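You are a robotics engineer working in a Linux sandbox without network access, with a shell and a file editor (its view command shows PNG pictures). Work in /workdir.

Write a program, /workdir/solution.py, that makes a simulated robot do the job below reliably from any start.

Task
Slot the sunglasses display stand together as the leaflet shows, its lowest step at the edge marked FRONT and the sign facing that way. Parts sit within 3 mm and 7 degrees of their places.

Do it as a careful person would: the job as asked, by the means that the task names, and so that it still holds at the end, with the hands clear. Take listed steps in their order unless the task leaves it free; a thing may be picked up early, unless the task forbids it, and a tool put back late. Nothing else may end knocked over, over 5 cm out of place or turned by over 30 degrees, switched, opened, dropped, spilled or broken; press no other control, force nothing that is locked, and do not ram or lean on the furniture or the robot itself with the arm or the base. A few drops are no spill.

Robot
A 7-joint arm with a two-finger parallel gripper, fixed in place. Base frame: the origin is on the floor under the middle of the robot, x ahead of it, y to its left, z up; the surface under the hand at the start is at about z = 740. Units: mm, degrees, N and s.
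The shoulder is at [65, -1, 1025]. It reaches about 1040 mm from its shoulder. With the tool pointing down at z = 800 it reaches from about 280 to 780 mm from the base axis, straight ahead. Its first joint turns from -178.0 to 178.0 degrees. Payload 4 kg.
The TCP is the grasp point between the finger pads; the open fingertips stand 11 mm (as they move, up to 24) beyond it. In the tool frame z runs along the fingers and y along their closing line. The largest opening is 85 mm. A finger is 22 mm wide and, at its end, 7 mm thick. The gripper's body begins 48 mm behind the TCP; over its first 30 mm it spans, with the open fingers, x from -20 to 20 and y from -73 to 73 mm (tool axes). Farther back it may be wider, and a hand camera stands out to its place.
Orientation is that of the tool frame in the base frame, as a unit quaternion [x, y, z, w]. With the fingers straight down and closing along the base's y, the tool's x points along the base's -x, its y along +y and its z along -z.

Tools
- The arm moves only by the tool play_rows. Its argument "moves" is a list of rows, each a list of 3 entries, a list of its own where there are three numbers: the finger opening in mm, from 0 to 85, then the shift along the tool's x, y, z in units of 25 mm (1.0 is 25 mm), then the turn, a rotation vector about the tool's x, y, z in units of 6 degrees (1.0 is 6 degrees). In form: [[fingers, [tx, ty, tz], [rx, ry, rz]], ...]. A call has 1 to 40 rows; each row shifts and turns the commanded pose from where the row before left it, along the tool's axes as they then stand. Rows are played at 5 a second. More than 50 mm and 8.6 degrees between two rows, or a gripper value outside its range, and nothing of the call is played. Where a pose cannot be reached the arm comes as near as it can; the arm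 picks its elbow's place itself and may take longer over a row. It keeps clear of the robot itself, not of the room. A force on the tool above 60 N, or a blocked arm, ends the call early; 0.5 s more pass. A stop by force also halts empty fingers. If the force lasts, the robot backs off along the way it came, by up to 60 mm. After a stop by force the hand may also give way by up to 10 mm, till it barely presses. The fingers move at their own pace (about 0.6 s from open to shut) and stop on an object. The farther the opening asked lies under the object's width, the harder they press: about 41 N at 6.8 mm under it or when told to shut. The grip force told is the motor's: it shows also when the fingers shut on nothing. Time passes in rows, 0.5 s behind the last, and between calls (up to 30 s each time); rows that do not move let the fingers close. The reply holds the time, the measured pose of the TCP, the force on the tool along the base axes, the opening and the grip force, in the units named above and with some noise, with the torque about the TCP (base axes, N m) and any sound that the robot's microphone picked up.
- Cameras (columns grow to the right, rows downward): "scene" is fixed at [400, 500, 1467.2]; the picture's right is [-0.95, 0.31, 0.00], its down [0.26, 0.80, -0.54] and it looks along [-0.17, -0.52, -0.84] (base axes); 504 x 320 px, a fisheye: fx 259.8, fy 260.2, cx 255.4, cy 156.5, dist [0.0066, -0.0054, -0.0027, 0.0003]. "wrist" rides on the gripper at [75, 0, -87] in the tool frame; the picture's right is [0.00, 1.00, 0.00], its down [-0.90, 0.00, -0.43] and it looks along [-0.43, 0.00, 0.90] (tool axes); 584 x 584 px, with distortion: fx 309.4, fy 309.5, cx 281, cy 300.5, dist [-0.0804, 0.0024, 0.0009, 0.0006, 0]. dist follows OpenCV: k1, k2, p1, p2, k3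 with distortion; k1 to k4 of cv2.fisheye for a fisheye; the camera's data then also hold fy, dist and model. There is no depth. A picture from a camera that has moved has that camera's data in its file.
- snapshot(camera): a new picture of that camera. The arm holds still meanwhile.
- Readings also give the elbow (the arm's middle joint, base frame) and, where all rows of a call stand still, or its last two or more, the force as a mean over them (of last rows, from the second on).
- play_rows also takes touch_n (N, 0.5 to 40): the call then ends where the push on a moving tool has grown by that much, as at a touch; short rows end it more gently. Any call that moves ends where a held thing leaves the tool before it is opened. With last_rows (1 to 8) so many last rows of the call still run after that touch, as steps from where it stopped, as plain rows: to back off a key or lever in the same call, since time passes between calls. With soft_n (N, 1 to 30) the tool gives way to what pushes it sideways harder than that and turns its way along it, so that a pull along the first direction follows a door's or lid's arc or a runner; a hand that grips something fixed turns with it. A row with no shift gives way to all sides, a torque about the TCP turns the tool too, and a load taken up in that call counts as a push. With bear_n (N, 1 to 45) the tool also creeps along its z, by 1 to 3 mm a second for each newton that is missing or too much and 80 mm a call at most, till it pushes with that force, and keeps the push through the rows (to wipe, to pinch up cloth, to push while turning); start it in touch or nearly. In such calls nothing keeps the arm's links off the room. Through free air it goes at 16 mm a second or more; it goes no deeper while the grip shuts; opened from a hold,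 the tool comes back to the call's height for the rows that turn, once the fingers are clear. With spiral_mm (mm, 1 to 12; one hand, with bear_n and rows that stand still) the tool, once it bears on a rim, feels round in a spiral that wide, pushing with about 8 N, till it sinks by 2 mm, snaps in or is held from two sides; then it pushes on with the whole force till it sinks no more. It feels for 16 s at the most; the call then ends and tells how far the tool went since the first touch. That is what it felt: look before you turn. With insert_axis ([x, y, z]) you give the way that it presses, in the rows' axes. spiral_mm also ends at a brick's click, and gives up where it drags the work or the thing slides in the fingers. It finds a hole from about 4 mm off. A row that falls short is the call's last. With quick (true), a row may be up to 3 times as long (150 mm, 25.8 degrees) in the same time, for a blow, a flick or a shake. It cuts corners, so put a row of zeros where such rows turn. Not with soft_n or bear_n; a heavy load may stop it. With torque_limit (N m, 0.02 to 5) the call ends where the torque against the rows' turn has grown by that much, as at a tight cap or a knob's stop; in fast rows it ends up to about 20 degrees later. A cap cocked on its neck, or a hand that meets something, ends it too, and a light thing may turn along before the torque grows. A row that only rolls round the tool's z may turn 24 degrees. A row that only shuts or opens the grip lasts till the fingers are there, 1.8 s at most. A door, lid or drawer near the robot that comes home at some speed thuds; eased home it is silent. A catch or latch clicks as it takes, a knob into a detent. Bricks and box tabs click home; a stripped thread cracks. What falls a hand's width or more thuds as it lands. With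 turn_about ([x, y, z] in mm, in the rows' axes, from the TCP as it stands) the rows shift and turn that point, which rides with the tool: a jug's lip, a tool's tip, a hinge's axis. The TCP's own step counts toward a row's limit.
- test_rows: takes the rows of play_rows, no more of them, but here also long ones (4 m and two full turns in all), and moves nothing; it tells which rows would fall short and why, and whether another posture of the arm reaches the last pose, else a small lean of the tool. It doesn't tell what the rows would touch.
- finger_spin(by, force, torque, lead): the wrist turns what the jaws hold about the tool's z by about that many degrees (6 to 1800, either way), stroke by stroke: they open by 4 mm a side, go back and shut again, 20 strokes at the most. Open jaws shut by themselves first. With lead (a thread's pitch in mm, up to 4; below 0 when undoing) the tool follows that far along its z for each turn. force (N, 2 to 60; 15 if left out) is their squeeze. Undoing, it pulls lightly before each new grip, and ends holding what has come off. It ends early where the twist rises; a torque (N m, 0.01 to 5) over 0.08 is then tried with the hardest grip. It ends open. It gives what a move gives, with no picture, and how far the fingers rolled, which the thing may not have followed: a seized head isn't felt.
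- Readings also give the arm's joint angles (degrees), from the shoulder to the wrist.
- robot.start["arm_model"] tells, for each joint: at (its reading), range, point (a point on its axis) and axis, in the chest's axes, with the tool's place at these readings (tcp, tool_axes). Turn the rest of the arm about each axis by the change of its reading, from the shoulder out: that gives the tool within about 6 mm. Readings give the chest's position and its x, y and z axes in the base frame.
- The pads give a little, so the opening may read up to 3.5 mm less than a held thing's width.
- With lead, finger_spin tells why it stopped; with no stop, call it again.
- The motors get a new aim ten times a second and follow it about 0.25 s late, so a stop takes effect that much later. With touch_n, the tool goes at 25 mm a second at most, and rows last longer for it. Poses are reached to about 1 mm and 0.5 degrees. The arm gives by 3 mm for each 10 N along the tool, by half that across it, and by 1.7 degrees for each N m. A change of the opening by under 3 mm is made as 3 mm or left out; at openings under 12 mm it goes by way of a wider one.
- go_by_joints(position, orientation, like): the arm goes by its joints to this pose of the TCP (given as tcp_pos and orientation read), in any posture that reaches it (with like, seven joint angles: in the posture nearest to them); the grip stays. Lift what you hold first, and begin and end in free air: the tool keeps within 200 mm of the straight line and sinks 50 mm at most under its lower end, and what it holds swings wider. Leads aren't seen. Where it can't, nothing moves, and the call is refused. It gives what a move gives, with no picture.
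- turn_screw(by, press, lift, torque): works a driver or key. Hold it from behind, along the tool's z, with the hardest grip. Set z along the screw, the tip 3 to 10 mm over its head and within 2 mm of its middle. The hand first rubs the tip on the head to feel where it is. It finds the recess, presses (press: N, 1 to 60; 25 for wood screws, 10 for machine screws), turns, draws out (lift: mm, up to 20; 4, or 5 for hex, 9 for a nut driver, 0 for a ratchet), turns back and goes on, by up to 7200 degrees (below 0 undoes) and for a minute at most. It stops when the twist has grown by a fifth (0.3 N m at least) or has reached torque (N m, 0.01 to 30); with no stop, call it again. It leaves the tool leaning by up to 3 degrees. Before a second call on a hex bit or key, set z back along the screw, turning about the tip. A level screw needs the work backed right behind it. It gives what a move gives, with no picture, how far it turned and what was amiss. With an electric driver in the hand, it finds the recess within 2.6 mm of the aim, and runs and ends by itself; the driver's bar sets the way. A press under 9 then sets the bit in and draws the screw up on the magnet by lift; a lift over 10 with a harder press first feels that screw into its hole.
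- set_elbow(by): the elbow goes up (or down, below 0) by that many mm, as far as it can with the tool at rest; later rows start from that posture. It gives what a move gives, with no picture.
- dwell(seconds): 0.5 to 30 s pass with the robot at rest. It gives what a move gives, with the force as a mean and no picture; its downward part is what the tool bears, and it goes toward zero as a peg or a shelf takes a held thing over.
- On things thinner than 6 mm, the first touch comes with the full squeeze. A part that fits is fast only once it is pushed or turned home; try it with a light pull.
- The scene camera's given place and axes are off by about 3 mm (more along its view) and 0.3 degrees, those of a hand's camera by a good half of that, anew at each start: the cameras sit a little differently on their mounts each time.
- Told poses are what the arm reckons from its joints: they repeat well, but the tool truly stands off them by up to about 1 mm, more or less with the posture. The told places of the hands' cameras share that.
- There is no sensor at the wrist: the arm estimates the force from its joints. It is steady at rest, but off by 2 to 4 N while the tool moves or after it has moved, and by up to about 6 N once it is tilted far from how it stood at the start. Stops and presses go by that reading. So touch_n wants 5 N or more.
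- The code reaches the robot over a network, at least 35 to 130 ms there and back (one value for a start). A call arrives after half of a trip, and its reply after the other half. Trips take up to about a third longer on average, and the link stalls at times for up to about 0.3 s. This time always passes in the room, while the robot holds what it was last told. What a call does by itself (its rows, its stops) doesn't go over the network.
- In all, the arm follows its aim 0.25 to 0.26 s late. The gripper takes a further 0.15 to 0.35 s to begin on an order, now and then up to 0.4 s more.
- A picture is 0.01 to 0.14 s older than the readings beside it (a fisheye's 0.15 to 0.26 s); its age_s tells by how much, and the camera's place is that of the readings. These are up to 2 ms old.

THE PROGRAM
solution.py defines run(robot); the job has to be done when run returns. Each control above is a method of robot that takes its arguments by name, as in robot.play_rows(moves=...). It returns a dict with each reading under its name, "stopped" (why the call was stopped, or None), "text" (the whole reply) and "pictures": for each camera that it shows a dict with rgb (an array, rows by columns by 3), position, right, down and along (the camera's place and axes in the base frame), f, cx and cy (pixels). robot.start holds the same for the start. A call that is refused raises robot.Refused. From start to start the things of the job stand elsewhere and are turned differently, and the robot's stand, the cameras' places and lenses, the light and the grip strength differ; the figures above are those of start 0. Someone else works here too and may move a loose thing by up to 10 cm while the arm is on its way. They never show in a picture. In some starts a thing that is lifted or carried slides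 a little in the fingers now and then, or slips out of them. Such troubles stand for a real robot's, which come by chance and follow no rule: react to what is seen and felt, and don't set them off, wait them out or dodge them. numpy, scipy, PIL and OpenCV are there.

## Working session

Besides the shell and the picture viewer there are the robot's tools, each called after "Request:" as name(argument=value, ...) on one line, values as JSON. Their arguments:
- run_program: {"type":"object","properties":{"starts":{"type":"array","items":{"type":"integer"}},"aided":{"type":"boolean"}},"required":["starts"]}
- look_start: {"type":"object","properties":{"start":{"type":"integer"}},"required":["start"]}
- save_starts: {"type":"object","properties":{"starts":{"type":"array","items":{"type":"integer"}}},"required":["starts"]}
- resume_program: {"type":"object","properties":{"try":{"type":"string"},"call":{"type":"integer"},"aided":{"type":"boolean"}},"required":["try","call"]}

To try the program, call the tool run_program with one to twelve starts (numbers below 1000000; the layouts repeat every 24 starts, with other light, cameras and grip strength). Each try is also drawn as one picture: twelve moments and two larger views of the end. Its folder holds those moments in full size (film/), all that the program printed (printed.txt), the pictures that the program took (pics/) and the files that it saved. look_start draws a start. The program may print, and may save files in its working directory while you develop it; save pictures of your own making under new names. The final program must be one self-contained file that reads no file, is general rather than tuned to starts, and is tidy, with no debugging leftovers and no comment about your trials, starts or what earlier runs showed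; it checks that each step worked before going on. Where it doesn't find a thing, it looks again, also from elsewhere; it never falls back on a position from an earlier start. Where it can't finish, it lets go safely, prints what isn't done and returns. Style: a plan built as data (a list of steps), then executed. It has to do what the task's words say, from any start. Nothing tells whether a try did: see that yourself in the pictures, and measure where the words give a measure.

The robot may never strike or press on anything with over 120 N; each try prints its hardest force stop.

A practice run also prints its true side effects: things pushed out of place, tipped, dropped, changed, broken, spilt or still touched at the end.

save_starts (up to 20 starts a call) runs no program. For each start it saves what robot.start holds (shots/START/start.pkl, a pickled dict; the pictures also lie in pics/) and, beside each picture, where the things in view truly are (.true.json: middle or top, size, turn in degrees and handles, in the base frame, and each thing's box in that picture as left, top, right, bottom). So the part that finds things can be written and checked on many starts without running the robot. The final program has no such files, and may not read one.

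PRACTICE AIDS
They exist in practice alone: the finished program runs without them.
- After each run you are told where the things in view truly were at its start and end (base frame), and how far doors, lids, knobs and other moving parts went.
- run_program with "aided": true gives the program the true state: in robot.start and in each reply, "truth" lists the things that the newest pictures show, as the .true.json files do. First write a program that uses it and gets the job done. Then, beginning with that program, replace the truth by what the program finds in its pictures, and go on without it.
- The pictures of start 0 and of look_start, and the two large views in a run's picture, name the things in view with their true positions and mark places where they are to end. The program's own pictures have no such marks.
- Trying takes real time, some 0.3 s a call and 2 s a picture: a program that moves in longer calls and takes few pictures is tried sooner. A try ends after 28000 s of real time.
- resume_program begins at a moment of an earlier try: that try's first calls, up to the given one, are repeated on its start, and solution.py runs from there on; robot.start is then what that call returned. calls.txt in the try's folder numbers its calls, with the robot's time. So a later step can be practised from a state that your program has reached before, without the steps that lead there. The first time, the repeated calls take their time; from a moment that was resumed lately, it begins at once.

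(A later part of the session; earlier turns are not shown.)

```bash
cd /workdir; cat src/45_plan.py src/55_moves.py
```

```text
# ---------------------------------------------------------------- kinds of parts and the plan

Grasp = collections.namedtuple("Grasp", "hand width opening cost grazes", defaults=[False])
Step = collections.namedtuple("Step", "name kind place onto")


class Kind:
    """A kind of part: its grasps, how deep it enters the stand, and the holders it comes in."""

    def __init__(self, name, shape, colours, grasps, entry, reversible, holders=()):
        self.name, self.shape, self.colours, self.grasps = name, shape, colours, grasps
        self.entry, self.holders = entry, holders
        self.turns = [pose(), HALF_TURN] if reversible else [pose()]
        self.hands = np.array([grasp.hand for grasp in grasps])


def pinches(frame, depth, width, spare, cost, leans=range(-180, 180, 5)):
    """Grasps from all round the frame's y axis, with the fingertips this deep beyond it."""
    reach = pose((depth - fingertip(width)) * Z)
    return [Grasp(frame @ hand_pose((0, 0, 0), yaw, lean) @ reach, width, width + spare, cost)
            for yaw, lean in itertools.product((0, 180), leans)]


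def skims(frame, width, spare, cost):
    """Grasps on the edges of a plate that lies flat in the frame, with the pads grazing the ground."""
    return [grasp._replace(grazes=True)
            for face in (frame, frame @ pose(turn=180 * X)) for lean in range(-55, 56, 5)
            for grasp in pinches(face @ pose(11 * abs(np.sin(np.radians(lean))) * Z),
                                 0, width, spare, cost, [lean])]


def side_grasps():
    """Grasps on the edges of a side's post; for when it lies flat, also on those of its steps."""
    grasps = [grasp for lean in range(-60, 81, 5) for grasp in
              pinches(flat(66, 0, 160, 90), 22, 24, 16, abs(lean - 28) / 2, [lean])]
    for x, z, width, spare, cost in ((66, 145, 24, 16, 36), (44, 107, 68, 14, 26)):
        grasps += pinches(flat(x, 0, z + 6, 90), 6, width, spare, cost)
        grasps += skims(flat(x, 0, z, 90) @ pose(turn=90 * Y), width, spare, cost + 4)
    return grasps + skims(pose((-45, 0, 27), 90 * X), 54, 14, 40)


def cross_grasps(height, face_spots, edge_spots):
    """Grasps on a rail's or the sign's faces, and on its long edges for when it lies flat."""
    grasps = []
    for (x, z), depth, spare in itertools.product(face_spots, (11, 5), (12, 8)):
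        cost = abs(x) / 5 + (11 - depth) / 2 + 12 - spare
        grasps += pinches(flat(x, 0, z), depth, 6, spare, cost, range(-180, 180, 6))
    for x in edge_spots:
        frame = pose((x, 0, height / 2), 90 * X)
        grasps += pinches(frame, 8, height, 14, 10 + abs(x) / 5)
        grasps += skims(frame, height, 14, 15 + abs(x) / 5)
    return grasps


def rest_grasps():
    """Grasps on a nose rest: high on its gables, or from all round by gables, flanks or ends."""
    grasps = [grasp for spare in (10, 6) for grasp in
              pinches(flat(0, 0, 27), 5, 20, spare, 10 - spare, range(-24, 37, 12))]
    pairs = ((flat(0, 0, 17), 20, 8), (flat(0, 0, 13, 90), 22, 9), (pose(20 * Z, 90 * X), 40, 20))
    for (frame, width, cost), depth in itertools.product(pairs, (5, 2.5, 0, -2.5)):
        grasps += pinches(frame, depth, width, 9, cost + 1.5 * (5 - depth))
    return grasps


def across(step):
    """Where a rail or the sign sits in the notches of one of the sides' steps."""
    _, y, top = STEPS[step]
    return flat(0, y, SIDE_FOOT + top + CROSS_FOOT)


RAIL_GRASPS = cross_grasps(30, [(x, 15) for x in (0, -14, 14, -27, 27)] + [(-45, 23), (45, 23)],
                           (-81, -64, -52, -40, -28, 28, 40, 52, 64, 81))
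SIGN_GRASPS = cross_grasps(66, [(x, 48) for x in (0, -25, 25)], (-76, -60, -45, -28, -10, 10, 28, 45, 60, 76))
REST_GRASPS = rest_grasps()
SIDE_KIND = Kind("side", SIDE, ("teal",), side_grasps(), 12, False, SIDE_HOLDERS)
RAIL_KIND = Kind("rail", RAIL, ("black", "grey"), RAIL_GRASPS, 30, True, RAIL_HOLDERS)
SIGN_KIND = Kind("sign", SIGN, ("white", "cream"), SIGN_GRASPS, 30, False, SIGN_HOLDERS)
PLATE_KINDS = [SIGN_KIND, SIDE_KIND, RAIL_KIND]
REST_KINDS = [Kind(f"{colour} nose rest", REST, (colour,), REST_GRASPS, 20, True)
              for colour in ("red", "yellow", "blue")]
ON_SEAT = flat(0, 0, SEAT - REST_SLOT)
# How a rest may sit, from its place on the seat: well, caught on the seat's rim, or tipped into it.
PERCHES = [pose(REST.middle + (way * x, 0, z), way * tilt * Y) @ pose(-REST.middle) for way in (-1, 1)
           for x, z, tilt in ((0.7, 0, 0), (4, 8, 0), (3, 6, -8), (0, 4, -15), (0, 3, -23), (-2, 3, -32))]
SIDES = ("left side", "right side")

# The leaflet's steps, with each part's place in the frame of the base, whose FRONT is toward -y.
PLAN = [
    Step("left side", SIDE_KIND, flat(-SPAN, 0, SIDE_FOOT, 90), ()),
    Step("right side", SIDE_KIND, flat(SPAN, 0, SIDE_FOOT, 90), ()),
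    Step("lowest rail", RAIL_KIND, across(0), SIDES),
    Step("middle rail", RAIL_KIND, across(1), SIDES),
    Step("top rail", RAIL_KIND, across(2), SIDES),
    Step("red nose rest", REST_KINDS[0], across(0) @ ON_SEAT, ("lowest rail",)),
    Step("yellow nose rest", REST_KINDS[1], across(1) @ ON_SEAT, ("middle rail",)),
    Step("blue nose rest", REST_KINDS[2], across(2) @ ON_SEAT, ("top rail",)),
    Step("sign", SIGN_KIND, across(3), SIDES),
]
# ---------------------------------------------------------------- choosing grasps and spots

APPROACH = 60.0
LIFT = 32.0
HOVER = 20.0
LEANS = (-46.0, 72.0)
Transfer = collections.namedtuple("Transfer", "grasp lift spot tip", defaults=[pose()])


class Spot:
    """A place for a part, tied to the things that will carry it, and how deep the part enters.

    On a rough spot the part is only let down, to lie as it may.
    """

    def __init__(self, ties, entry=0.0, cost=0.0, step=None):
        self.ties, self.entry, self.cost, self.step = ties, entry, cost, step
        self.rough = False

    @property
    def place(self):
        first, *more = [thing.place @ tie for thing, tie in self.ties]
        return between(first, more[0], 0.5) if more else first

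    @property
    def rise(self):
        return (self.entry + HOVER) * Z


def leans_of(tools):
    """The hand's lean toward the camera's side, and its lean along the fingers' closing line."""
    x, y, z = np.moveaxis(tools[..., 2, :3], -1, 0)
    return np.degrees(np.arctan2(x, -z)), np.degrees(np.arcsin(np.clip(y, -1, 1)))


class Planner:
    """Finds how to bring a part into the stand: at once, or by way of spots where it is regrasped."""

    def __init__(self, scene):
        self.scene = scene
        self.random = np.random.default_rng(0)
        self.shunned = []

    # ---- spots

    def stand_spots(self, step):
        scene = self.scene
        ties = [(part, inverse(part.step.place) @ step.place)
                for part in map(scene.built.get, step.onto)] or [(scene.base, step.place)]
        return [Spot([(thing, tie @ turn) for thing, tie in ties], step.kind.entry, step=step)
                for turn in step.kind.turns]

    def blockers(self, step):
        """The loose parts that are in the way where the step's part goes in."""
        spot = self.stand_spots(step)[0]
        way = [(step.kind.shape, shifted(spot.place, share * spot.rise)) for share in (0, 0.5, 1)]
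        return [part for part in self.scene.loose if clearance(part.shape, part.place, way, 4) < 3]

    def table_spots(self, part, stances):
        """Free spots on the table for a part in the given stances, each with its cost.

        A side, for which the table has little room, may also lie on the base.
        """
        scene, shape = self.scene, part.shape
        table = scene.fixtures["table"]

        def cost(point):
            reach = np.linalg.norm((point - scene.model.shoulder)[:2])
            return (abs(reach - 470) + 0.3 * np.linalg.norm(point - part.middle)
                    + 2 * max(90 - scene.inset(point), 0)) / 40

        on_base = itertools.product((0, 48), (-24, 24), [BASE_TOP])
        grounds = [(scene.base, apply(scene.base.place, point)) for point in on_base if shape is SIDE]
        grid = list(itertools.product(np.arange(-520, 500, 40), np.arange(-180, 200, 30), [0]))
        others = scene.others(part, table)
        grounds += [(table, point) for point in sorted(apply(scene.table_frame, grid), key=cost)
                    if scene.inset(point) > 38 and clearance(REST, pose(point), others, 29) > 28]
        spots, used = [], []
        for ground, point in grounds:
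            if len(used) < 10 and all(np.linalg.norm(point - other) > 45 for other in used):
                others = scene.others(part, table, ground)
                places = [(flat(*point, yaw_of(scene.table_frame[:, 0]) + yaw) @ turned, extra)
                          for yaw in range(0, 360, 30) for turned, extra in stances]
                free = [Spot([(ground, inverse(ground.place) @ place)], cost=cost(point) + extra)
                        for place, extra in places if shape is REST
                        or scene.inset(apply(place, shape.corners)).min() > 20
                        and clearance(shape, place, others, 7, 5) > 6]
                spots += free
                used += [point] * bool(free)
        return spots

    def rough_spots(self, part, place):
        """Spots just over the table for a part in the attitude of the given place."""
        spots = self.table_spots(part, [(shifted(stance(part.shape, turn_of(place)), 12 * Z), 0)])
        for spot in spots:
            spot.rough = True
        return spots

    def holder_spots(self, part, on_end):
        """Spots in free holders, for a plate upright or on one of its ends; a side may use the base's slots."""
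        scene = self.scene
        loose = [(other.shape, other.place) for other in scene.loose if other is not part]
        ends = [stance(part.shape, way * 90 * Y) for way in (-1, 1)]
        spots = [Spot([(scene.base, step.place @ turn)], step.kind.entry)
                 for step in PLAN if step.kind is part.kind is SIDE_KIND and step.name not in scene.built
                 for turn in (pose(), HALF_TURN)]
        for board, holder in scene.holders():
            if holder in SIDE_HOLDERS or part.shape is not SIDE:
                poses = itertools.product((-holder.x, holder.x), ends) if on_end else [(0, pose())]
                spots += [Spot([(board, flat(x, holder.y, BOARD_TOP, yaw) @ turned)], holder.height)
                          for x, turned in poses for yaw in (0, 180)]
        return [spot for spot in spots if clearance(part.shape, spot.place, loose, 9) > 8]

    def ranks(self, part, step):
        """What gives the spots for a part, from those in the stand to those farthest from that."""
        shape = part.shape
        if shape is REST:
            standing = [(stance(REST, tilt * axis), abs(tilt) / 2)
                        for tilt in (-14, -7, 7, 14) for axis in (X, Y)] + [(pose(), 0)]
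            lying = [(turned @ turn, 0) for turned in REST_STANCES[1:] for turn in part.kind.turns]
            ranks = [lambda: self.table_spots(part, standing)]
        else:
            lying = [(stance(shape, way * 90 * X), 0) for way in (-1, 1)]
            ranks = [functools.partial(self.holder_spots, part, on_end)
                     for on_end in ((False,) if shape is SIDE else (False, True))]
        ranks = [lambda: self.stand_spots(step), *ranks, lambda: self.table_spots(part, lying)]
        return [functools.cache(rank) for rank in ranks]

    # ---- grasps

    def way_out(self, part, place):
        """The shift that lifts a part off its place: straight up, unless something is in that way."""
        # What a standing plate seems to reach into is the slot that holds it.
        others = [other for other in self.scene.others(part)
                  if not part.stands or clearance(part.shape, place, [other], 0) > -1]

        def worth(shift):
            length = np.linalg.norm(shift)
            on_the_way = min(clearance(part.shape, shifted(place, shift * way / length), others, -1.5)
                             for way in np.geomspace(3, length, 8))
            return on_the_way + clearance(part.shape, shifted(place, shift), others, 2) / 2 - length / 100

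        return max([LIFT * Z] + [LIFT * Z + aside * heading(yaw) for aside in (22, 110)
                                 for yaw in range(0, 360, 30)], key=worth)

    def strains(self, tools, lift, spare):
        """How awkward it is to grip or let go at each tool pose; infinite where it can't be done."""
        model, (lean, tilt) = self.scene.model, leans_of(tools)
        strains = np.full(lean.shape, np.inf)
        able = (lean > LEANS[0] + spare) & (lean < LEANS[1] - spare) & (np.abs(tilt) < 50 - spare)
        tools = tools[able]
        raised = tools.copy()
        raised[:, :3, 3] += lift
        joints = np.array([model.joints(t) for t in (tools, raised, tools @ pose(-APPROACH * Z))])
        ease = model.ease(joints).min(0)
        lowest = (tools[:, 2, :3] @ np.vstack(HAND_BULK).T).min(1) + tools[:, 2, 3]
        from_wall = -apply(inverse(self.scene.fixtures["wall"].place), model.wrist(tools))[:, 0]
        strain = ((lean[able] - 3) ** 2 / 200 + tilt[able] ** 2 / 60 + np.maximum(15 - ease, 0) / 2
                  + np.maximum(45 - joints[..., 5].min(0), 0) / 3 + np.maximum(115 - from_wall, 0) / 8)
        for tool in self.shunned:
            strain += 8 * np.exp(-(way_length(tools, tool) / 70) ** 2)
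        strains[able] = np.where((ease > 4 + spare) & (lowest > TABLE_Z + 4), strain, np.inf)
        return strains

    def station_room(self, part, place, grasp, lift):
        """The room for the open hand to come to a part at a place, and to lift it from there."""
        scene, tool = self.scene, place @ grasp.hand
        if scene.room(tool, grasp.opening, 2, part) < TIGHT_ROOM:
            return 0.0
        room = 7.0
        for back in (8, 22, 40, APPROACH):
            room = scene.room(tool @ pose(-back * Z), grasp.opening, room, part)
        room = scene.room(shifted(tool, lift / 2), grasp.width, room, part)
        return scene.room(shifted(tool, lift), grasp.width, room, part, inverse(grasp.hand))

    def best_pair(self, part, grasps, costs, room_here, spots, useful, spare=0):
        """The grasp and the spot that go together best, or None."""
        if not (spots and grasps):
            return None
        places = np.array([spot.place for spot in spots])
        tools = places[:, None] @ np.array([grasp.hand for grasp in grasps])
        costs = (self.strains(tools, spots[0].rise, spare) + costs
                 + [[spot.cost + self.random.random()] for spot in spots])
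        if spots[0].step:
            # The camera sees most of the stand from the side of its middle.
            costs += tools[..., :3, 0] @ self.scene.base.place[:3, 0] * spots[0].step.place[0, 3] / 15
        best, least, checks, futile = None, np.inf, collections.Counter(), set()
        for k, g in zip(*np.unravel_index(np.argsort(costs, axis=None), costs.shape)):
            if costs[k, g] >= least or checks.total() > (60 if best else 500) or len(futile) > 30:
                break
            if k in futile or checks[g] > 30 or room_here(grasps[g]) < TIGHT_ROOM:
                continue
            checks[g] += 1
            room = min(room_here(grasps[g]), self.station_room(part, places[k], grasps[g], spots[k].rise))
            if room > TIGHT_ROOM and costs[k, g] + 3 * (7 - room) < least:
                if useful(spots[k]):
                    best, least = (grasps[g], spots[k]), costs[k, g] + 3 * (7 - room)
                else:
                    futile.add(k)
        return best

    def rough_grasps(self, part):
        """Grasps near the part's own, with level fingers, which only serve to move it somewhere else."""
        tools = part.place @ part.kind.hands
        lean, tilt = leans_of(tools)
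        variations = list(itertools.product((0, -15, 15, 30), (0, -9, 9), (0, -4, 4), (0, 4)))
        for k in np.flatnonzero((np.abs(lean) < 3) & (np.abs(tilt) < 50)):
            grasp = part.kind.grasps[k]
            reach = pose(fingertip(grasp.width) * Z)
            tip = flat(*(tools[k] @ reach)[:3, 3], yaw_of(np.cross(Z, tools[k, :3, 1])))
            for angle, along, aside, sink in variations:
                tool = tip @ hand_pose((along, aside, -sink), 0, angle) @ inverse(reach)
                yield grasp._replace(hand=inverse(part.place) @ tool, grazes=True,
                                     cost=grasp.cost - sink + abs(aside) + abs(along) / 2)

    def search(self, part, place, lift, grasps, ranks, spare=0):
        """A move from a place to the first rank of spots from which the part can go on; or None."""
        strains = self.strains(place @ np.reshape([grasp.hand for grasp in grasps], (-1, 4, 4)), lift, spare)
        able = np.flatnonzero(strains < np.inf)
        grasps, rooms = [grasps[k] for k in able], {}
        costs = strains[able] + [grasp.cost for grasp in grasps] + self.random.random(len(able)) / 2

        def room_here(grasp):
            if id(grasp) not in rooms:
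                rooms[id(grasp)] = self.station_room(part, place, grasp, lift)
            return rooms[id(grasp)]

        for k, rank in enumerate(ranks):
            useful = functools.cache(
                lambda spot: not k or self.search(part, spot.place, LIFT * Z, part.kind.grasps, ranks[:k], 3))
            if pair := self.best_pair(part, grasps, costs, room_here, rank(), useful, spare):
                return Transfer(pair[0], lift, pair[1])
        return None

    def transfer(self, part, step):
        """The next move for a part, or None."""
        place, grasps = part.place, part.kind.grasps
        lift = self.way_out(part, part.leaned(0) if part.stands else place)
        ranks = self.ranks(part, step) if part.kind is step.kind else []
        if transfer := self.search(part, place, lift, grasps, ranks):
            return transfer
        faces = [grasp for grasp in grasps if grasp.width == 2 * HALF]
        for angle in (3, 6) if part.stands and faces else ():
            # A plate has play in its holder, so the fingers may tip it toward the arm to reach it.
            tipped = part.leaned(angle * np.sign((self.scene.model.shoulder - part.middle) @ place[:3, 1]))
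            if transfer := self.search(part, tipped, LIFT * Z, faces, ranks):
                return transfer._replace(tip=inverse(place) @ tipped)
        return self.search(part, place, lift, grasps + list(self.rough_grasps(part)),
                           [lambda: self.rough_spots(part, place)])

    def refuge(self, part, tool, roughly):
        """A spot outside the stand for the part as it is held, or None."""
        grasp = part.grasp._replace(hand=inverse(part.hold))
        upright = hand_pose(tool[:3, 3], 0)
        ranks = [] if roughly else self.ranks(part, None)[1:]
        ranks += [functools.partial(self.rough_spots, part, hand @ part.hold) for hand in (tool, upright)]
        for rank in ranks:
            if pair := self.best_pair(part, [grasp], 0, lambda _: 7, rank(), lambda _: True):
                return pair[1]
        return None
```

```bash
cd /workdir; python3 - <<'Q'
p='src/55_moves.py'
s=open(p).read()
s=s.replace('''"""Spots in free holders, for a plate upright or on one of its ends; a side may use the base's slots."""''','''"""Spots in free holders for a plate, upright or on one end; a side may use the base's slots."""''')
open(p,'w').write(s)
Q
awk 'length>110 {print FILENAME": "FNR": "$0}' src/*.py; cp -r src src_v9; dev/mk.sh final; tail -5 solution.py; grep -n "open(\|import os\|pickle\|truth\|imwrite" solution.py
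```

```text
2458 lines
    builder = Builder(robot)
    builder.carry_out(PLAN)
    builder.withdraw()
    undone = [step.name for step in builder.undone(PLAN)]
    print("Not done: " + ", ".join(undone) if undone else "The stand is built.")
```

Request:
run_program(starts=[255,256,257,258,259,260,261,262,263,264,265,266])

```text
start 255: the program ran to its end; ended at 685 s after 522 calls; force stops 0; side effects: none; picture: runs/045_start255/film.png
truly, at the start (base frame, mm): stepped side middle [96.0, 698.0, 838.0], turned -119.0 degrees; stepped side middle [135.0, 768.0, 838.0], turned -119.0 degrees; cross rail middle [525.0, 202.0, 767.0], turned -41.0 degrees; red nose rest middle [390.0, 222.0, 772.0], turned 115.0 degrees; cross rail middle [563.0, 246.0, 767.0], turned -41.0 degrees; yellow nose rest middle [500.0, 403.0, 750.0], turned 65.0 degrees; cross rail middle [601.0, 290.0, 767.0], turned -41.0 degrees; blue nose rest middle [523.0, 100.0, 772.0], turned 104.0 degrees; header sign middle [55.0, 624.0, 785.0], turned -29.0 degrees; left display stand parts board middle [94.0, 693.0, 757.0], turned -29.0 degrees; display base middle [335.0, 484.0, 749.0], turned -45.0 degrees
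truly, at the end (base frame, mm): stepped side middle [286.0, 533.0, 832.0], turned -45.0 degrees; stepped side middle [385.0, 434.0, 832.0], turned -45.0 degrees; cross rail middle [357.0, 506.0, 862.0], turned 135.0 degrees; red nose rest middle [296.0, 445.0, 801.0], turned 135.0 degrees; cross rail middle [296.0, 444.0, 786.0], turned 135.0 degrees; yellow nose rest middle [327.0, 475.0, 839.0], turned -45.0 degrees; cross rail middle [326.0, 475.0, 824.0], turned -45.0 degrees; blue nose rest middle [357.0, 506.0, 877.0], turned 135.0 degrees; header sign middle [382.0, 531.0, 922.0], turned -45.0 degrees; display base middle [335.0, 484.0, 749.0], turned -45.0 degrees; left display stand parts board middle [94.0, 694.0, 757.0], turned -29.0 degrees; display stand leaflet middle [506.0, 757.0, 873.0], turned -40.0 degrees
The stand is built.

start 256: the program ran to its end; ended at 927 s after 665 calls; force stops 0; side effects: none; picture: runs/045_start256/film.png
truly, at the start (base frame, mm): stepped side middle [183.0, 641.0, 838.0], turned -148.0 degrees; stepped side middle [251.0, 683.0, 838.0], turned -148.0 degrees; cross rail middle [567.0, 171.0, 767.0], turned -39.0 degrees; red nose rest middle [377.0, 234.0, 750.0], turned -55.0 degrees; cross rail middle [604.0, 216.0, 767.0], turned -39.0 degrees; yellow nose rest middle [498.0, 122.0, 772.0], turned -66.0 degrees; cross rail middle [640.0, 261.0, 767.0], turned -39.0 degrees; blue nose rest middle [733.0, 124.0, 750.0], turned -104.0 degrees; header sign middle [111.0, 596.0, 785.0], turned -58.0 degrees; display base middle [406.0, 413.0, 749.0], turned -45.0 degrees; left display stand parts board middle [179.0, 638.0, 757.0], turned -58.0 degrees; right display stand parts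 board middle [580.0, 187.0, 751.0], turned -39.0 degrees; display stand leaflet middle [587.0, 633.0, 873.0], turned -46.0 degrees
truly, at the end (base frame, mm): stepped side middle [456.0, 364.0, 832.0], turned -45.0 degrees; stepped side middle [356.0, 462.0, 832.0], turned -45.0 degrees; cross rail middle [428.0, 435.0, 862.0], turned -45.0 degrees; red nose rest middle [367.0, 373.0, 801.0], turned -45.0 degrees; cross rail middle [367.0, 373.0, 786.0], turned 135.0 degrees; yellow nose rest middle [397.0, 404.0, 839.0], turned 136.0 degrees; cross rail middle [396.0, 404.0, 824.0], turned -45.0 degrees; blue nose rest middle [428.0, 436.0, 877.0], turned 135.0 degrees; header sign middle [452.0, 459.0, 922.0], turned -45.0 degrees; display base middle [406.0, 413.0, 749.0], turned -45.0 degrees; left display stand parts board middle [179.0, 639.0, 757.0], turned -58.0 degrees; display stand leaflet middle [587.0, 633.0, 873.0], turned -46.0 degrees
right side: the side does not sit in its place
The stand is built.

start 257: the program ran to its end; ended at 1004 s after 731 calls; force stops 0; side effects: none; picture: runs/045_start257/film.png
truly, at the start (base frame, mm): stepped side middle [501.0, 462.0, 838.0], turned 171.0 degrees; stepped side middle [581.0, 450.0, 838.0], turned 171.0 degrees; cross rail middle [487.0, -175.0, 767.0], turned -91.0 degrees; red nose rest middle [564.0, -22.0, 750.0], turned 138.0 degrees; cross rail middle [545.0, -176.0, 767.0], turned -91.0 degrees; yellow nose rest middle [319.0, -294.0, 750.0], turned 40.0 degrees; cross rail middle [603.0, -177.0, 767.0], turned -91.0 degrees; blue nose rest middle [428.0, -268.0, 772.0], turned 100.0 degrees; header sign middle [417.0, 475.0, 785.0], turned -99.0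 degrees; display base middle [529.0, 105.0, 749.0], turned -90.0 degrees; left display stand parts board middle [496.0, 463.0, 757.0], turned -99.0 degrees; display stand leaflet middle [817.0, 231.0, 873.0], turned -101.0 degrees
truly, at the end (base frame, mm): stepped side middle [529.0, 35.0, 832.0], turned -90.0 degrees; stepped side middle [529.0, 175.0, 832.0], turned -90.0 degrees; cross rail middle [517.0, 105.0, 824.0], turned 90.0 degrees; red nose rest middle [473.0, 106.0, 801.0], turned 90.0 degrees; cross rail middle [473.0, 105.0, 786.0], turned 90.0 degrees; yellow nose rest middle [517.0, 106.0, 839.0], turned 90.0 degrees; cross rail middle [561.0, 106.0, 862.0], turned 90.0 degrees; blue nose rest middle [561.0, 106.0, 877.0], turned -90.0 degrees; header sign middle [595.0, 105.0, 922.0], turned -90.0 degrees; display base middle [529.0, 105.0, 749.0], turned -90.0 degrees; right display stand parts board middle [507.0, -176.0, 751.0], turned -91.0 degrees; display stand leaflet middle [817.0, 231.0, 873.0], turned -101.0 degrees
The stand is built.

start 258: the program ran to its end; ended at 831 s after 624 calls; force stops 0; side effects: none; picture: runs/045_start258/film.png
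truly, at the start (base frame, mm): stepped side middle [77.0, 732.0, 838.0], turned -129.0 degrees; stepped side middle [127.0, 794.0, 838.0], turned -129.0 degrees; cross rail middle [546.0, 245.0, 767.0], turned -55.0 degrees; red nose rest middle [497.0, 178.0, 772.0], turned 73.0 degrees; cross rail middle [594.0, 278.0, 767.0], turned -55.0 degrees; yellow nose rest middle [426.0, 196.0, 750.0], turned 131.0 degrees; cross rail middle [641.0, 312.0, 767.0], turned -55.0 degrees; blue nose rest middle [517.0, 219.0, 772.0], turned -69.0 degrees; header sign middle [23.0, 666.0, 785.0], turned -39.0 degrees; display base middle [300.0, 519.0, 749.0], turned -45.0 degrees; left display stand parts board middle [73.0, 728.0, 757.0], turned -39.0 degrees
truly, at the end (base frame, mm): stepped side middle [251.0, 569.0, 832.0], turned -45.0 degrees; stepped side middle [350.0, 470.0, 832.0], turned -45.0 degrees; cross rail middle [261.0, 480.0, 786.0], turned 135.0 degrees; red nose rest middle [261.0, 480.0, 801.0], turned -45.0 degrees; cross rail middle [291.0, 510.0, 824.0], turned -45.0 degrees; yellow nose rest middle [292.0, 510.0, 839.0], turned 136.0 degrees; cross rail middle [322.0, 541.0, 862.0], turned -45.0 degrees; blue nose rest middle [322.0, 541.0, 877.0], turned 135.0 degrees; header sign middle [346.0, 565.0, 922.0], turned -45.0 degrees; display base middle [300.0, 519.0, 749.0], turned -45.0 degrees; left display stand parts board middle [74.0, 729.0, 757.0], turned -39.0 degrees; display stand leaflet middle [460.0, 807.0, 873.0], turned -30.0 degrees
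left side: the side does not sit in its place
The stand is built.

start 259: the program ran to its end; ended at 974 s after 718 calls; force stops 0; side effects: none; picture: runs/045_start259/film.png
truly, at the start (base frame, mm): stepped side middle [163.0, 653.0, 838.0], turned -129.0 degrees; stepped side middle [212.0, 716.0, 838.0], turned -129.0 degrees; cross rail middle [546.0, 207.0, 767.0], turned -41.0 degrees; red nose rest middle [542.0, 82.0, 772.0], turned -63.0 degrees; cross rail middle [585.0, 251.0, 767.0], turned -41.0 degrees; yellow nose rest middle [616.0, 399.0, 750.0], turned 113.0 degrees; cross rail middle [623.0, 294.0, 767.0], turned -41.0 degrees; blue nose rest middle [511.0, 125.0, 772.0], turned 10.0 degrees; header sign middle [110.0, 587.0, 785.0], turned -39.0 degrees; right display stand parts board middle [560.0, 222.0, 751.0], turned -41.0 degrees; display base middle [371.0, 448.0, 749.0], turned -45.0 degrees
truly, at the end (base frame, mm): stepped side middle [321.0, 498.0, 832.0], turned -45.0 degrees; stepped side middle [420.0, 399.0, 832.0], turned -45.0 degrees; cross rail middle [392.0, 470.0, 862.0], turned 135.0 degrees; red nose rest middle [331.0, 409.0, 801.0], turned 135.0 degrees; cross rail middle [331.0, 409.0, 786.0], turned 135.0 degrees; yellow nose rest middle [362.0, 439.0, 839.0], turned 135.0 degrees; cross rail middle [362.0, 439.0, 824.0], turned -45.0 degrees; blue nose rest middle [392.0, 470.0, 877.0], turned -45.0 degrees; header sign middle [417.0, 494.0, 922.0], turned -45.0 degrees; right display stand parts board middle [559.0, 221.0, 751.0], turned -41.0 degrees
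right side: the side does not sit in its place
middle rail: a move was stopped in row 5: the held thing left the tool; the commanded pose is now the measured one
The stand is built.

start 260: the program ran to its end; ended at 615 s after 471 calls; force stops 0; side effects: none; picture: runs/045_start260/film.png
truly, at the start (base frame, mm): stepped side middle [212.0, 670.0, 838.0], turned -137.0 degrees; stepped side middle [271.0, 725.0, 838.0], turned -137.0 degrees; cross rail middle [680.0, 157.0, 767.0], turned -71.0 degrees; red nose rest middle [626.0, 118.0, 772.0], turned 92.0 degrees; cross rail middle [735.0, 176.0, 767.0], turned -71.0 degrees; yellow nose rest middle [625.0, 204.0, 772.0], turned 65.0 degrees; cross rail middle [790.0, 195.0, 767.0], turned -71.0 degrees; blue nose rest middle [664.0, 44.0, 772.0], turned -159.0 degrees; header sign middle [150.0, 612.0, 785.0], turned -47.0 degrees; display base middle [477.0, 413.0, 749.0], turned -45.0 degrees
truly, at the end (base frame, mm): stepped side middle [427.0, 463.0, 832.0], turned -45.0 degrees; stepped side middle [526.0, 364.0, 832.0], turned -45.0 degrees; cross rail middle [438.0, 374.0, 786.0], turned -45.0 degrees; red nose rest middle [438.0, 374.0, 801.0], turned -45.0 degrees; cross rail middle [468.0, 404.0, 824.0], turned -45.0 degrees; yellow nose rest middle [468.0, 404.0, 839.0], turned 135.0 degrees; cross rail middle [499.0, 436.0, 862.0], turned 135.0 degrees; blue nose rest middle [499.0, 436.0, 877.0], turned 135.0 degrees; header sign middle [523.0, 459.0, 922.0], turned -45.0 degrees; display base middle [477.0, 413.0, 749.0], turned -45.0 degrees; left display stand parts board middle [209.0, 666.0, 757.0], turned -47.0 degrees; display stand leaflet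 middle [736.0, 610.0, 873.0], turned -47.0 degrees
The stand is built.

start 261: the program ran to its end; ended at 796 s after 593 calls; force stops 0; side effects: none; picture: runs/045_start261/film.png
truly, at the start (base frame, mm): stepped side middle [578.0, 469.0, 838.0], turned 171.0 degrees; stepped side middle [657.0, 456.0, 838.0], turned 171.0 degrees; cross rail middle [553.0, -196.0, 767.0], turned -90.0 degrees; red nose rest middle [519.0, -294.0, 772.0], turned 76.0 degrees; cross rail middle [611.0, -196.0, 767.0], turned -90.0 degrees; yellow nose rest middle [378.0, -273.0, 750.0], turned 162.0 degrees; cross rail middle [669.0, -196.0, 767.0], turned -90.0 degrees; blue nose rest middle [503.0, -141.0, 772.0], turned -143.0 degrees; header sign middle [494.0, 483.0, 785.0], turned -99.0 degrees; display base middle [579.0, 105.0, 749.0], turned -90.0 degrees
truly, at the end (base frame, mm): stepped side middle [579.0, 35.0, 832.0], turned -90.0 degrees; stepped side middle [579.0, 175.0, 832.0], turned -90.0 degrees; cross rail middle [523.0, 105.0, 786.0], turned 90.0 degrees; red nose rest middle [523.0, 105.0, 801.0], turned 90.0 degrees; cross rail middle [566.0, 105.0, 824.0], turned -90.0 degrees; yellow nose rest middle [566.0, 105.0, 839.0], turned -90.0 degrees; cross rail middle [610.0, 105.0, 862.0], turned -90.0 degrees; blue nose rest middle [609.0, 105.0, 877.0], turned -90.0 degrees; header sign middle [644.0, 106.0, 922.0], turned -90.0 degrees; display base middle [579.0, 105.0, 749.0], turned -90.0 degrees; right display stand parts board middle [573.0, -196.0, 751.0], turned -90.0 degrees; display stand leaflet middle [896.0, 74.0, 873.0], turned -108.0 degrees
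The stand is built.

start 262: the program ran to its end; ended at 709 s after 529 calls; force stops 0; side effects: none; picture: runs/045_start262/film.png
truly, at the start (base frame, mm): stepped side middle [523.0, 451.0, 838.0], turned -167.0 degrees; stepped side middle [601.0, 468.0, 838.0], turned -167.0 degrees; cross rail middle [472.0, -206.0, 767.0], turned -87.0 degrees; red nose rest middle [435.0, -132.0, 772.0], turned 30.0 degrees; cross rail middle [530.0, -203.0, 767.0], turned -87.0 degrees; yellow nose rest middle [364.0, -136.0, 772.0], turned -120.0 degrees; cross rail middle [588.0, -201.0, 767.0], turned -87.0 degrees; blue nose rest middle [557.0, -183.0, 772.0], turned -75.0 degrees; header sign middle [440.0, 432.0, 785.0], turned -77.0 degrees; left display stand parts board middle [518.0, 449.0, 757.0], turned -77.0 degrees; display base middle [529.0, 55.0, 749.0], turned -90.0 degrees; display stand leaflet middle [837.0, 126.0, 873.0], turned -90.0 degrees
truly, at the end (base frame, mm): stepped side middle [529.0, 125.0, 832.0], turned -90.0 degrees; stepped side middle [529.0, -15.0, 832.0], turned -90.0 degrees; cross rail middle [561.0, 55.0, 862.0], turned -90.0 degrees; red nose rest middle [473.0, 54.0, 801.0], turned 90.0 degrees; cross rail middle [473.0, 55.0, 786.0], turned 90.0 degrees; yellow nose rest middle [517.0, 54.0, 839.0], turned -90.0 degrees; cross rail middle [517.0, 55.0, 824.0], turned 90.0 degrees; blue nose rest middle [561.0, 54.0, 877.0], turned 90.0 degrees; header sign middle [595.0, 55.0, 922.0], turned -90.0 degrees; display base middle [529.0, 55.0, 749.0], turned -90.0 degrees; right display stand parts board middle [492.0, -205.0, 751.0], turned -87.0 degrees; display stand leaflet middle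 [837.0, 126.0, 873.0], turned -90.0 degrees
The stand is built.

start 263: the program ran to its end; ended at 738 s after 510 calls; force stops 0; side effects: none; picture: runs/045_start263/film.png
truly, at the start (base frame, mm): stepped side middle [149.0, 691.0, 838.0], turned -114.0 degrees; stepped side middle [182.0, 764.0, 838.0], turned -114.0 degrees; cross rail middle [595.0, 229.0, 767.0], turned -46.0 degrees; red nose rest middle [757.0, 378.0, 750.0], turned -167.0 degrees; cross rail middle [637.0, 270.0, 767.0], turned -46.0 degrees; yellow nose rest middle [494.0, 193.0, 772.0], turned -140.0 degrees; cross rail middle [678.0, 310.0, 767.0], turned -46.0 degrees; blue nose rest middle [552.0, 83.0, 750.0], turned 157.0 degrees; header sign middle [114.0, 614.0, 785.0], turned -24.0 degrees; right display stand parts board middle [610.0, 243.0, 751.0], turned -46.0 degrees; display base middle [441.0, 448.0, 749.0], turned -45.0 degrees
truly, at the end (base frame, mm): stepped side middle [392.0, 498.0, 832.0], turned -45.0 degrees; stepped side middle [491.0, 399.0, 832.0], turned -45.0 degrees; cross rail middle [432.0, 440.0, 824.0], turned -45.0 degrees; red nose rest middle [401.0, 408.0, 801.0], turned 135.0 degrees; cross rail middle [401.0, 409.0, 786.0], turned -45.0 degrees; yellow nose rest middle [432.0, 440.0, 839.0], turned 134.0 degrees; cross rail middle [464.0, 470.0, 862.0], turned -45.0 degrees; blue nose rest middle [464.0, 470.0, 877.0], turned -45.0 degrees; header sign middle [487.0, 495.0, 922.0], turned -45.0 degrees; display base middle [441.0, 448.0, 749.0], turned -45.0 degrees; right display stand parts board middle [610.0, 244.0, 751.0], turned -46.0 degrees; display stand leaflet middle [690.0, 614.0, 873.0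], turned -26.0 degrees
The stand is built.

start 264: the program ran to its end; ended at 869 s after 648 calls; force stops 0; side effects: none; picture: runs/045_start264/film.png
truly, at the start (base frame, mm): stepped side middle [103.0, 675.0, 838.0], turned -116.0 degrees; stepped side middle [138.0, 747.0, 838.0], turned -116.0 degrees; cross rail middle [519.0, 239.0, 767.0], turned -51.0 degrees; red nose rest middle [447.0, 171.0, 772.0], turned 33.0 degrees; cross rail middle [564.0, 275.0, 767.0], turned -51.0 degrees; yellow nose rest middle [722.0, 335.0, 750.0], turned 13.0 degrees; cross rail middle [609.0, 312.0, 767.0], turned -51.0 degrees; blue nose rest middle [501.0, 130.0, 772.0], turned -53.0 degrees; header sign middle [66.0, 598.0, 785.0], turned -26.0 degrees; display base middle [335.0, 484.0, 749.0], turned -45.0 degrees; left display stand parts board middle [101.0, 670.0, 757.0], turned -26.0 degrees
truly, at the end (base frame, mm): stepped side middle [286.0, 533.0, 832.0], turned -45.0 degrees; stepped side middle [385.0, 434.0, 832.0], turned -45.0 degrees; cross rail middle [296.0, 444.0, 786.0], turned 135.0 degrees; red nose rest middle [297.0, 444.0, 801.0], turned 135.0 degrees; cross rail middle [327.0, 475.0, 824.0], turned 135.0 degrees; yellow nose rest middle [327.0, 474.0, 839.0], turned -45.0 degrees; cross rail middle [358.0, 506.0, 862.0], turned -45.0 degrees; blue nose rest middle [358.0, 505.0, 877.0], turned -45.0 degrees; header sign middle [382.0, 530.0, 922.0], turned -45.0 degrees; display base middle [335.0, 484.0, 749.0], turned -45.0 degrees; left display stand parts board middle [101.0, 670.0, 757.0], turned -26.0 degrees; display stand leaflet middle [509.0, 735.0, 873.0], turned -54.0 degrees
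The stand is built.

start 265: the program ran to its end; ended at 622 s after 474 calls; force stops 0; side effects: none; picture: runs/045_start265/film.png
truly, at the start (base frame, mm): stepped side middle [218.0, 654.0, 838.0], turned -152.0 degrees; stepped side middle [289.0, 692.0, 838.0], turned -152.0 degrees; cross rail middle [610.0, 214.0, 767.0], turned -63.0 degrees; red nose rest middle [538.0, 244.0, 772.0], turned -49.0 degrees; cross rail middle [661.0, 240.0, 767.0], turned -63.0 degrees; yellow nose rest middle [674.0, 279.0, 772.0], turned -165.0 degrees; cross rail middle [713.0, 266.0, 767.0], turned -63.0 degrees; blue nose rest middle [521.0, 188.0, 772.0], turned 166.0 degrees; header sign middle [143.0, 614.0, 785.0], turned -62.0 degrees
truly, at the end (base frame, mm): stepped side middle [491.0, 399.0, 832.0], turned -45.0 degrees; stepped side middle [392.0, 498.0, 832.0], turned -45.0 degrees; cross rail middle [402.0, 409.0, 786.0], turned 135.0 degrees; red nose rest middle [402.0, 409.0, 801.0], turned -45.0 degrees; cross rail middle [432.0, 440.0, 824.0], turned -45.0 degrees; yellow nose rest middle [432.0, 440.0, 839.0], turned 135.0 degrees; cross rail middle [463.0, 471.0, 862.0], turned 135.0 degrees; blue nose rest middle [463.0, 471.0, 877.0], turned 135.0 degrees; header sign middle [488.0, 495.0, 922.0], turned -45.0 degrees; display base middle [441.0, 448.0, 749.0], turned -45.0 degrees; left display stand parts board middle [214.0, 652.0, 757.0], turned -62.0 degrees
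The stand is built.

start 266: the program ran to its end; ended at 1289 s after 940 calls; force stops 0; side effects: none; picture: runs/045_start266/film.png
truly, at the start (base frame, mm): stepped side middle [170.0, 666.0, 838.0], turned -135.0 degrees; stepped side middle [227.0, 723.0, 838.0], turned -135.0 degrees; cross rail middle [513.0, 231.0, 767.0], turned -30.0 degrees; red nose rest middle [435.0, 221.0, 772.0], turned -179.0 degrees; cross rail middle [542.0, 281.0, 767.0], turned -30.0 degrees; yellow nose rest middle [404.0, 251.0, 772.0], turned -149.0 degrees; cross rail middle [571.0, 331.0, 767.0], turned -30.0 degrees; blue nose rest middle [509.0, 119.0, 772.0], turned -85.0 degrees; header sign middle [111.0, 606.0, 785.0], turned -45.0 degrees; display base middle [335.0, 484.0, 749.0], turned -45.0 degrees; right display stand parts board middle [523.0, 248.0, 751.0], turned -30.0 degrees; display stand leaflet middle [549.0, 724.0, 873.0], turned -39.0 degrees
truly, at the end (base frame, mm): stepped side middle [285.0, 533.0, 832.0], turned -45.0 degrees; stepped side middle [384.0, 434.0, 832.0], turned -45.0 degrees; cross rail middle [357.0, 506.0, 862.0], turned -45.0 degrees; red nose rest middle [295.0, 444.0, 801.0], turned -45.0 degrees; cross rail middle [326.0, 474.0, 824.0], turned -45.0 degrees; yellow nose rest middle [326.0, 474.0, 839.0], turned -45.0 degrees; cross rail middle [295.0, 444.0, 786.0], turned 135.0 degrees; blue nose rest middle [357.0, 506.0, 877.0], turned -45.0 degrees; header sign middle [381.0, 530.0, 922.0], turned -45.0 degrees; display base middle [335.0, 483.0, 749.0], turned -45.0 degrees; right display stand parts board middle [523.0, 248.0, 751.0], turned -30.0 degrees; left display stand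 parts board middle [166.0, 660.0, 757.0], turned -45.0 degrees; display stand leaflet middle [549.0, 724.0, 873.0], turned -39.0 degrees
left side: a move was stopped in row 5: the held thing left the tool; the commanded pose is now the measured one
left side: the side is not in the fingers
left side: the side does not sit in its place
left side: the side does not sit in its place
left side: the side does not sit in its place
The stand is built.
```

```bash
cd /workdir; ls runs/045_start266 runs/045_start266/film; cat runs/045_start266/printed.txt; sed -n 1,12p runs/045_start266/calls.txt | cut -c1-200
```

```text
runs/045_start266:
calls.txt
film
film.png
pics
printed.txt
solution.py

runs/045_start266/film:
00_0s.png
01_42s.png
02_96s.png
03_142s.png
04_208s.png
05_285s.png
06_445s.png
07_619s.png
08_775s.png
09_907s.png
10_1118s.png
11_1289s.png
left side: a move was stopped in row 5: the held thing left the tool; the commanded pose is now the measured one
left side: the side is not in the fingers
left side: the side does not sit in its place
left side: the side does not sit in its place
left side: the side does not sit in its place
The stand is built.
1 1.4 s play_rows
2 2.7 s play_rows
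3 10.0 s go_by_joints
4 10.1 s snapshot
5 12.7 s play_rows
6 14.7 s play_rows
7 14.8 s snapshot
8 17.6 s play_rows
9 17.6 s snapshot
10 20.1 s play_rows
11 20.1 s snapshot
12 25.3 s play_rows
```

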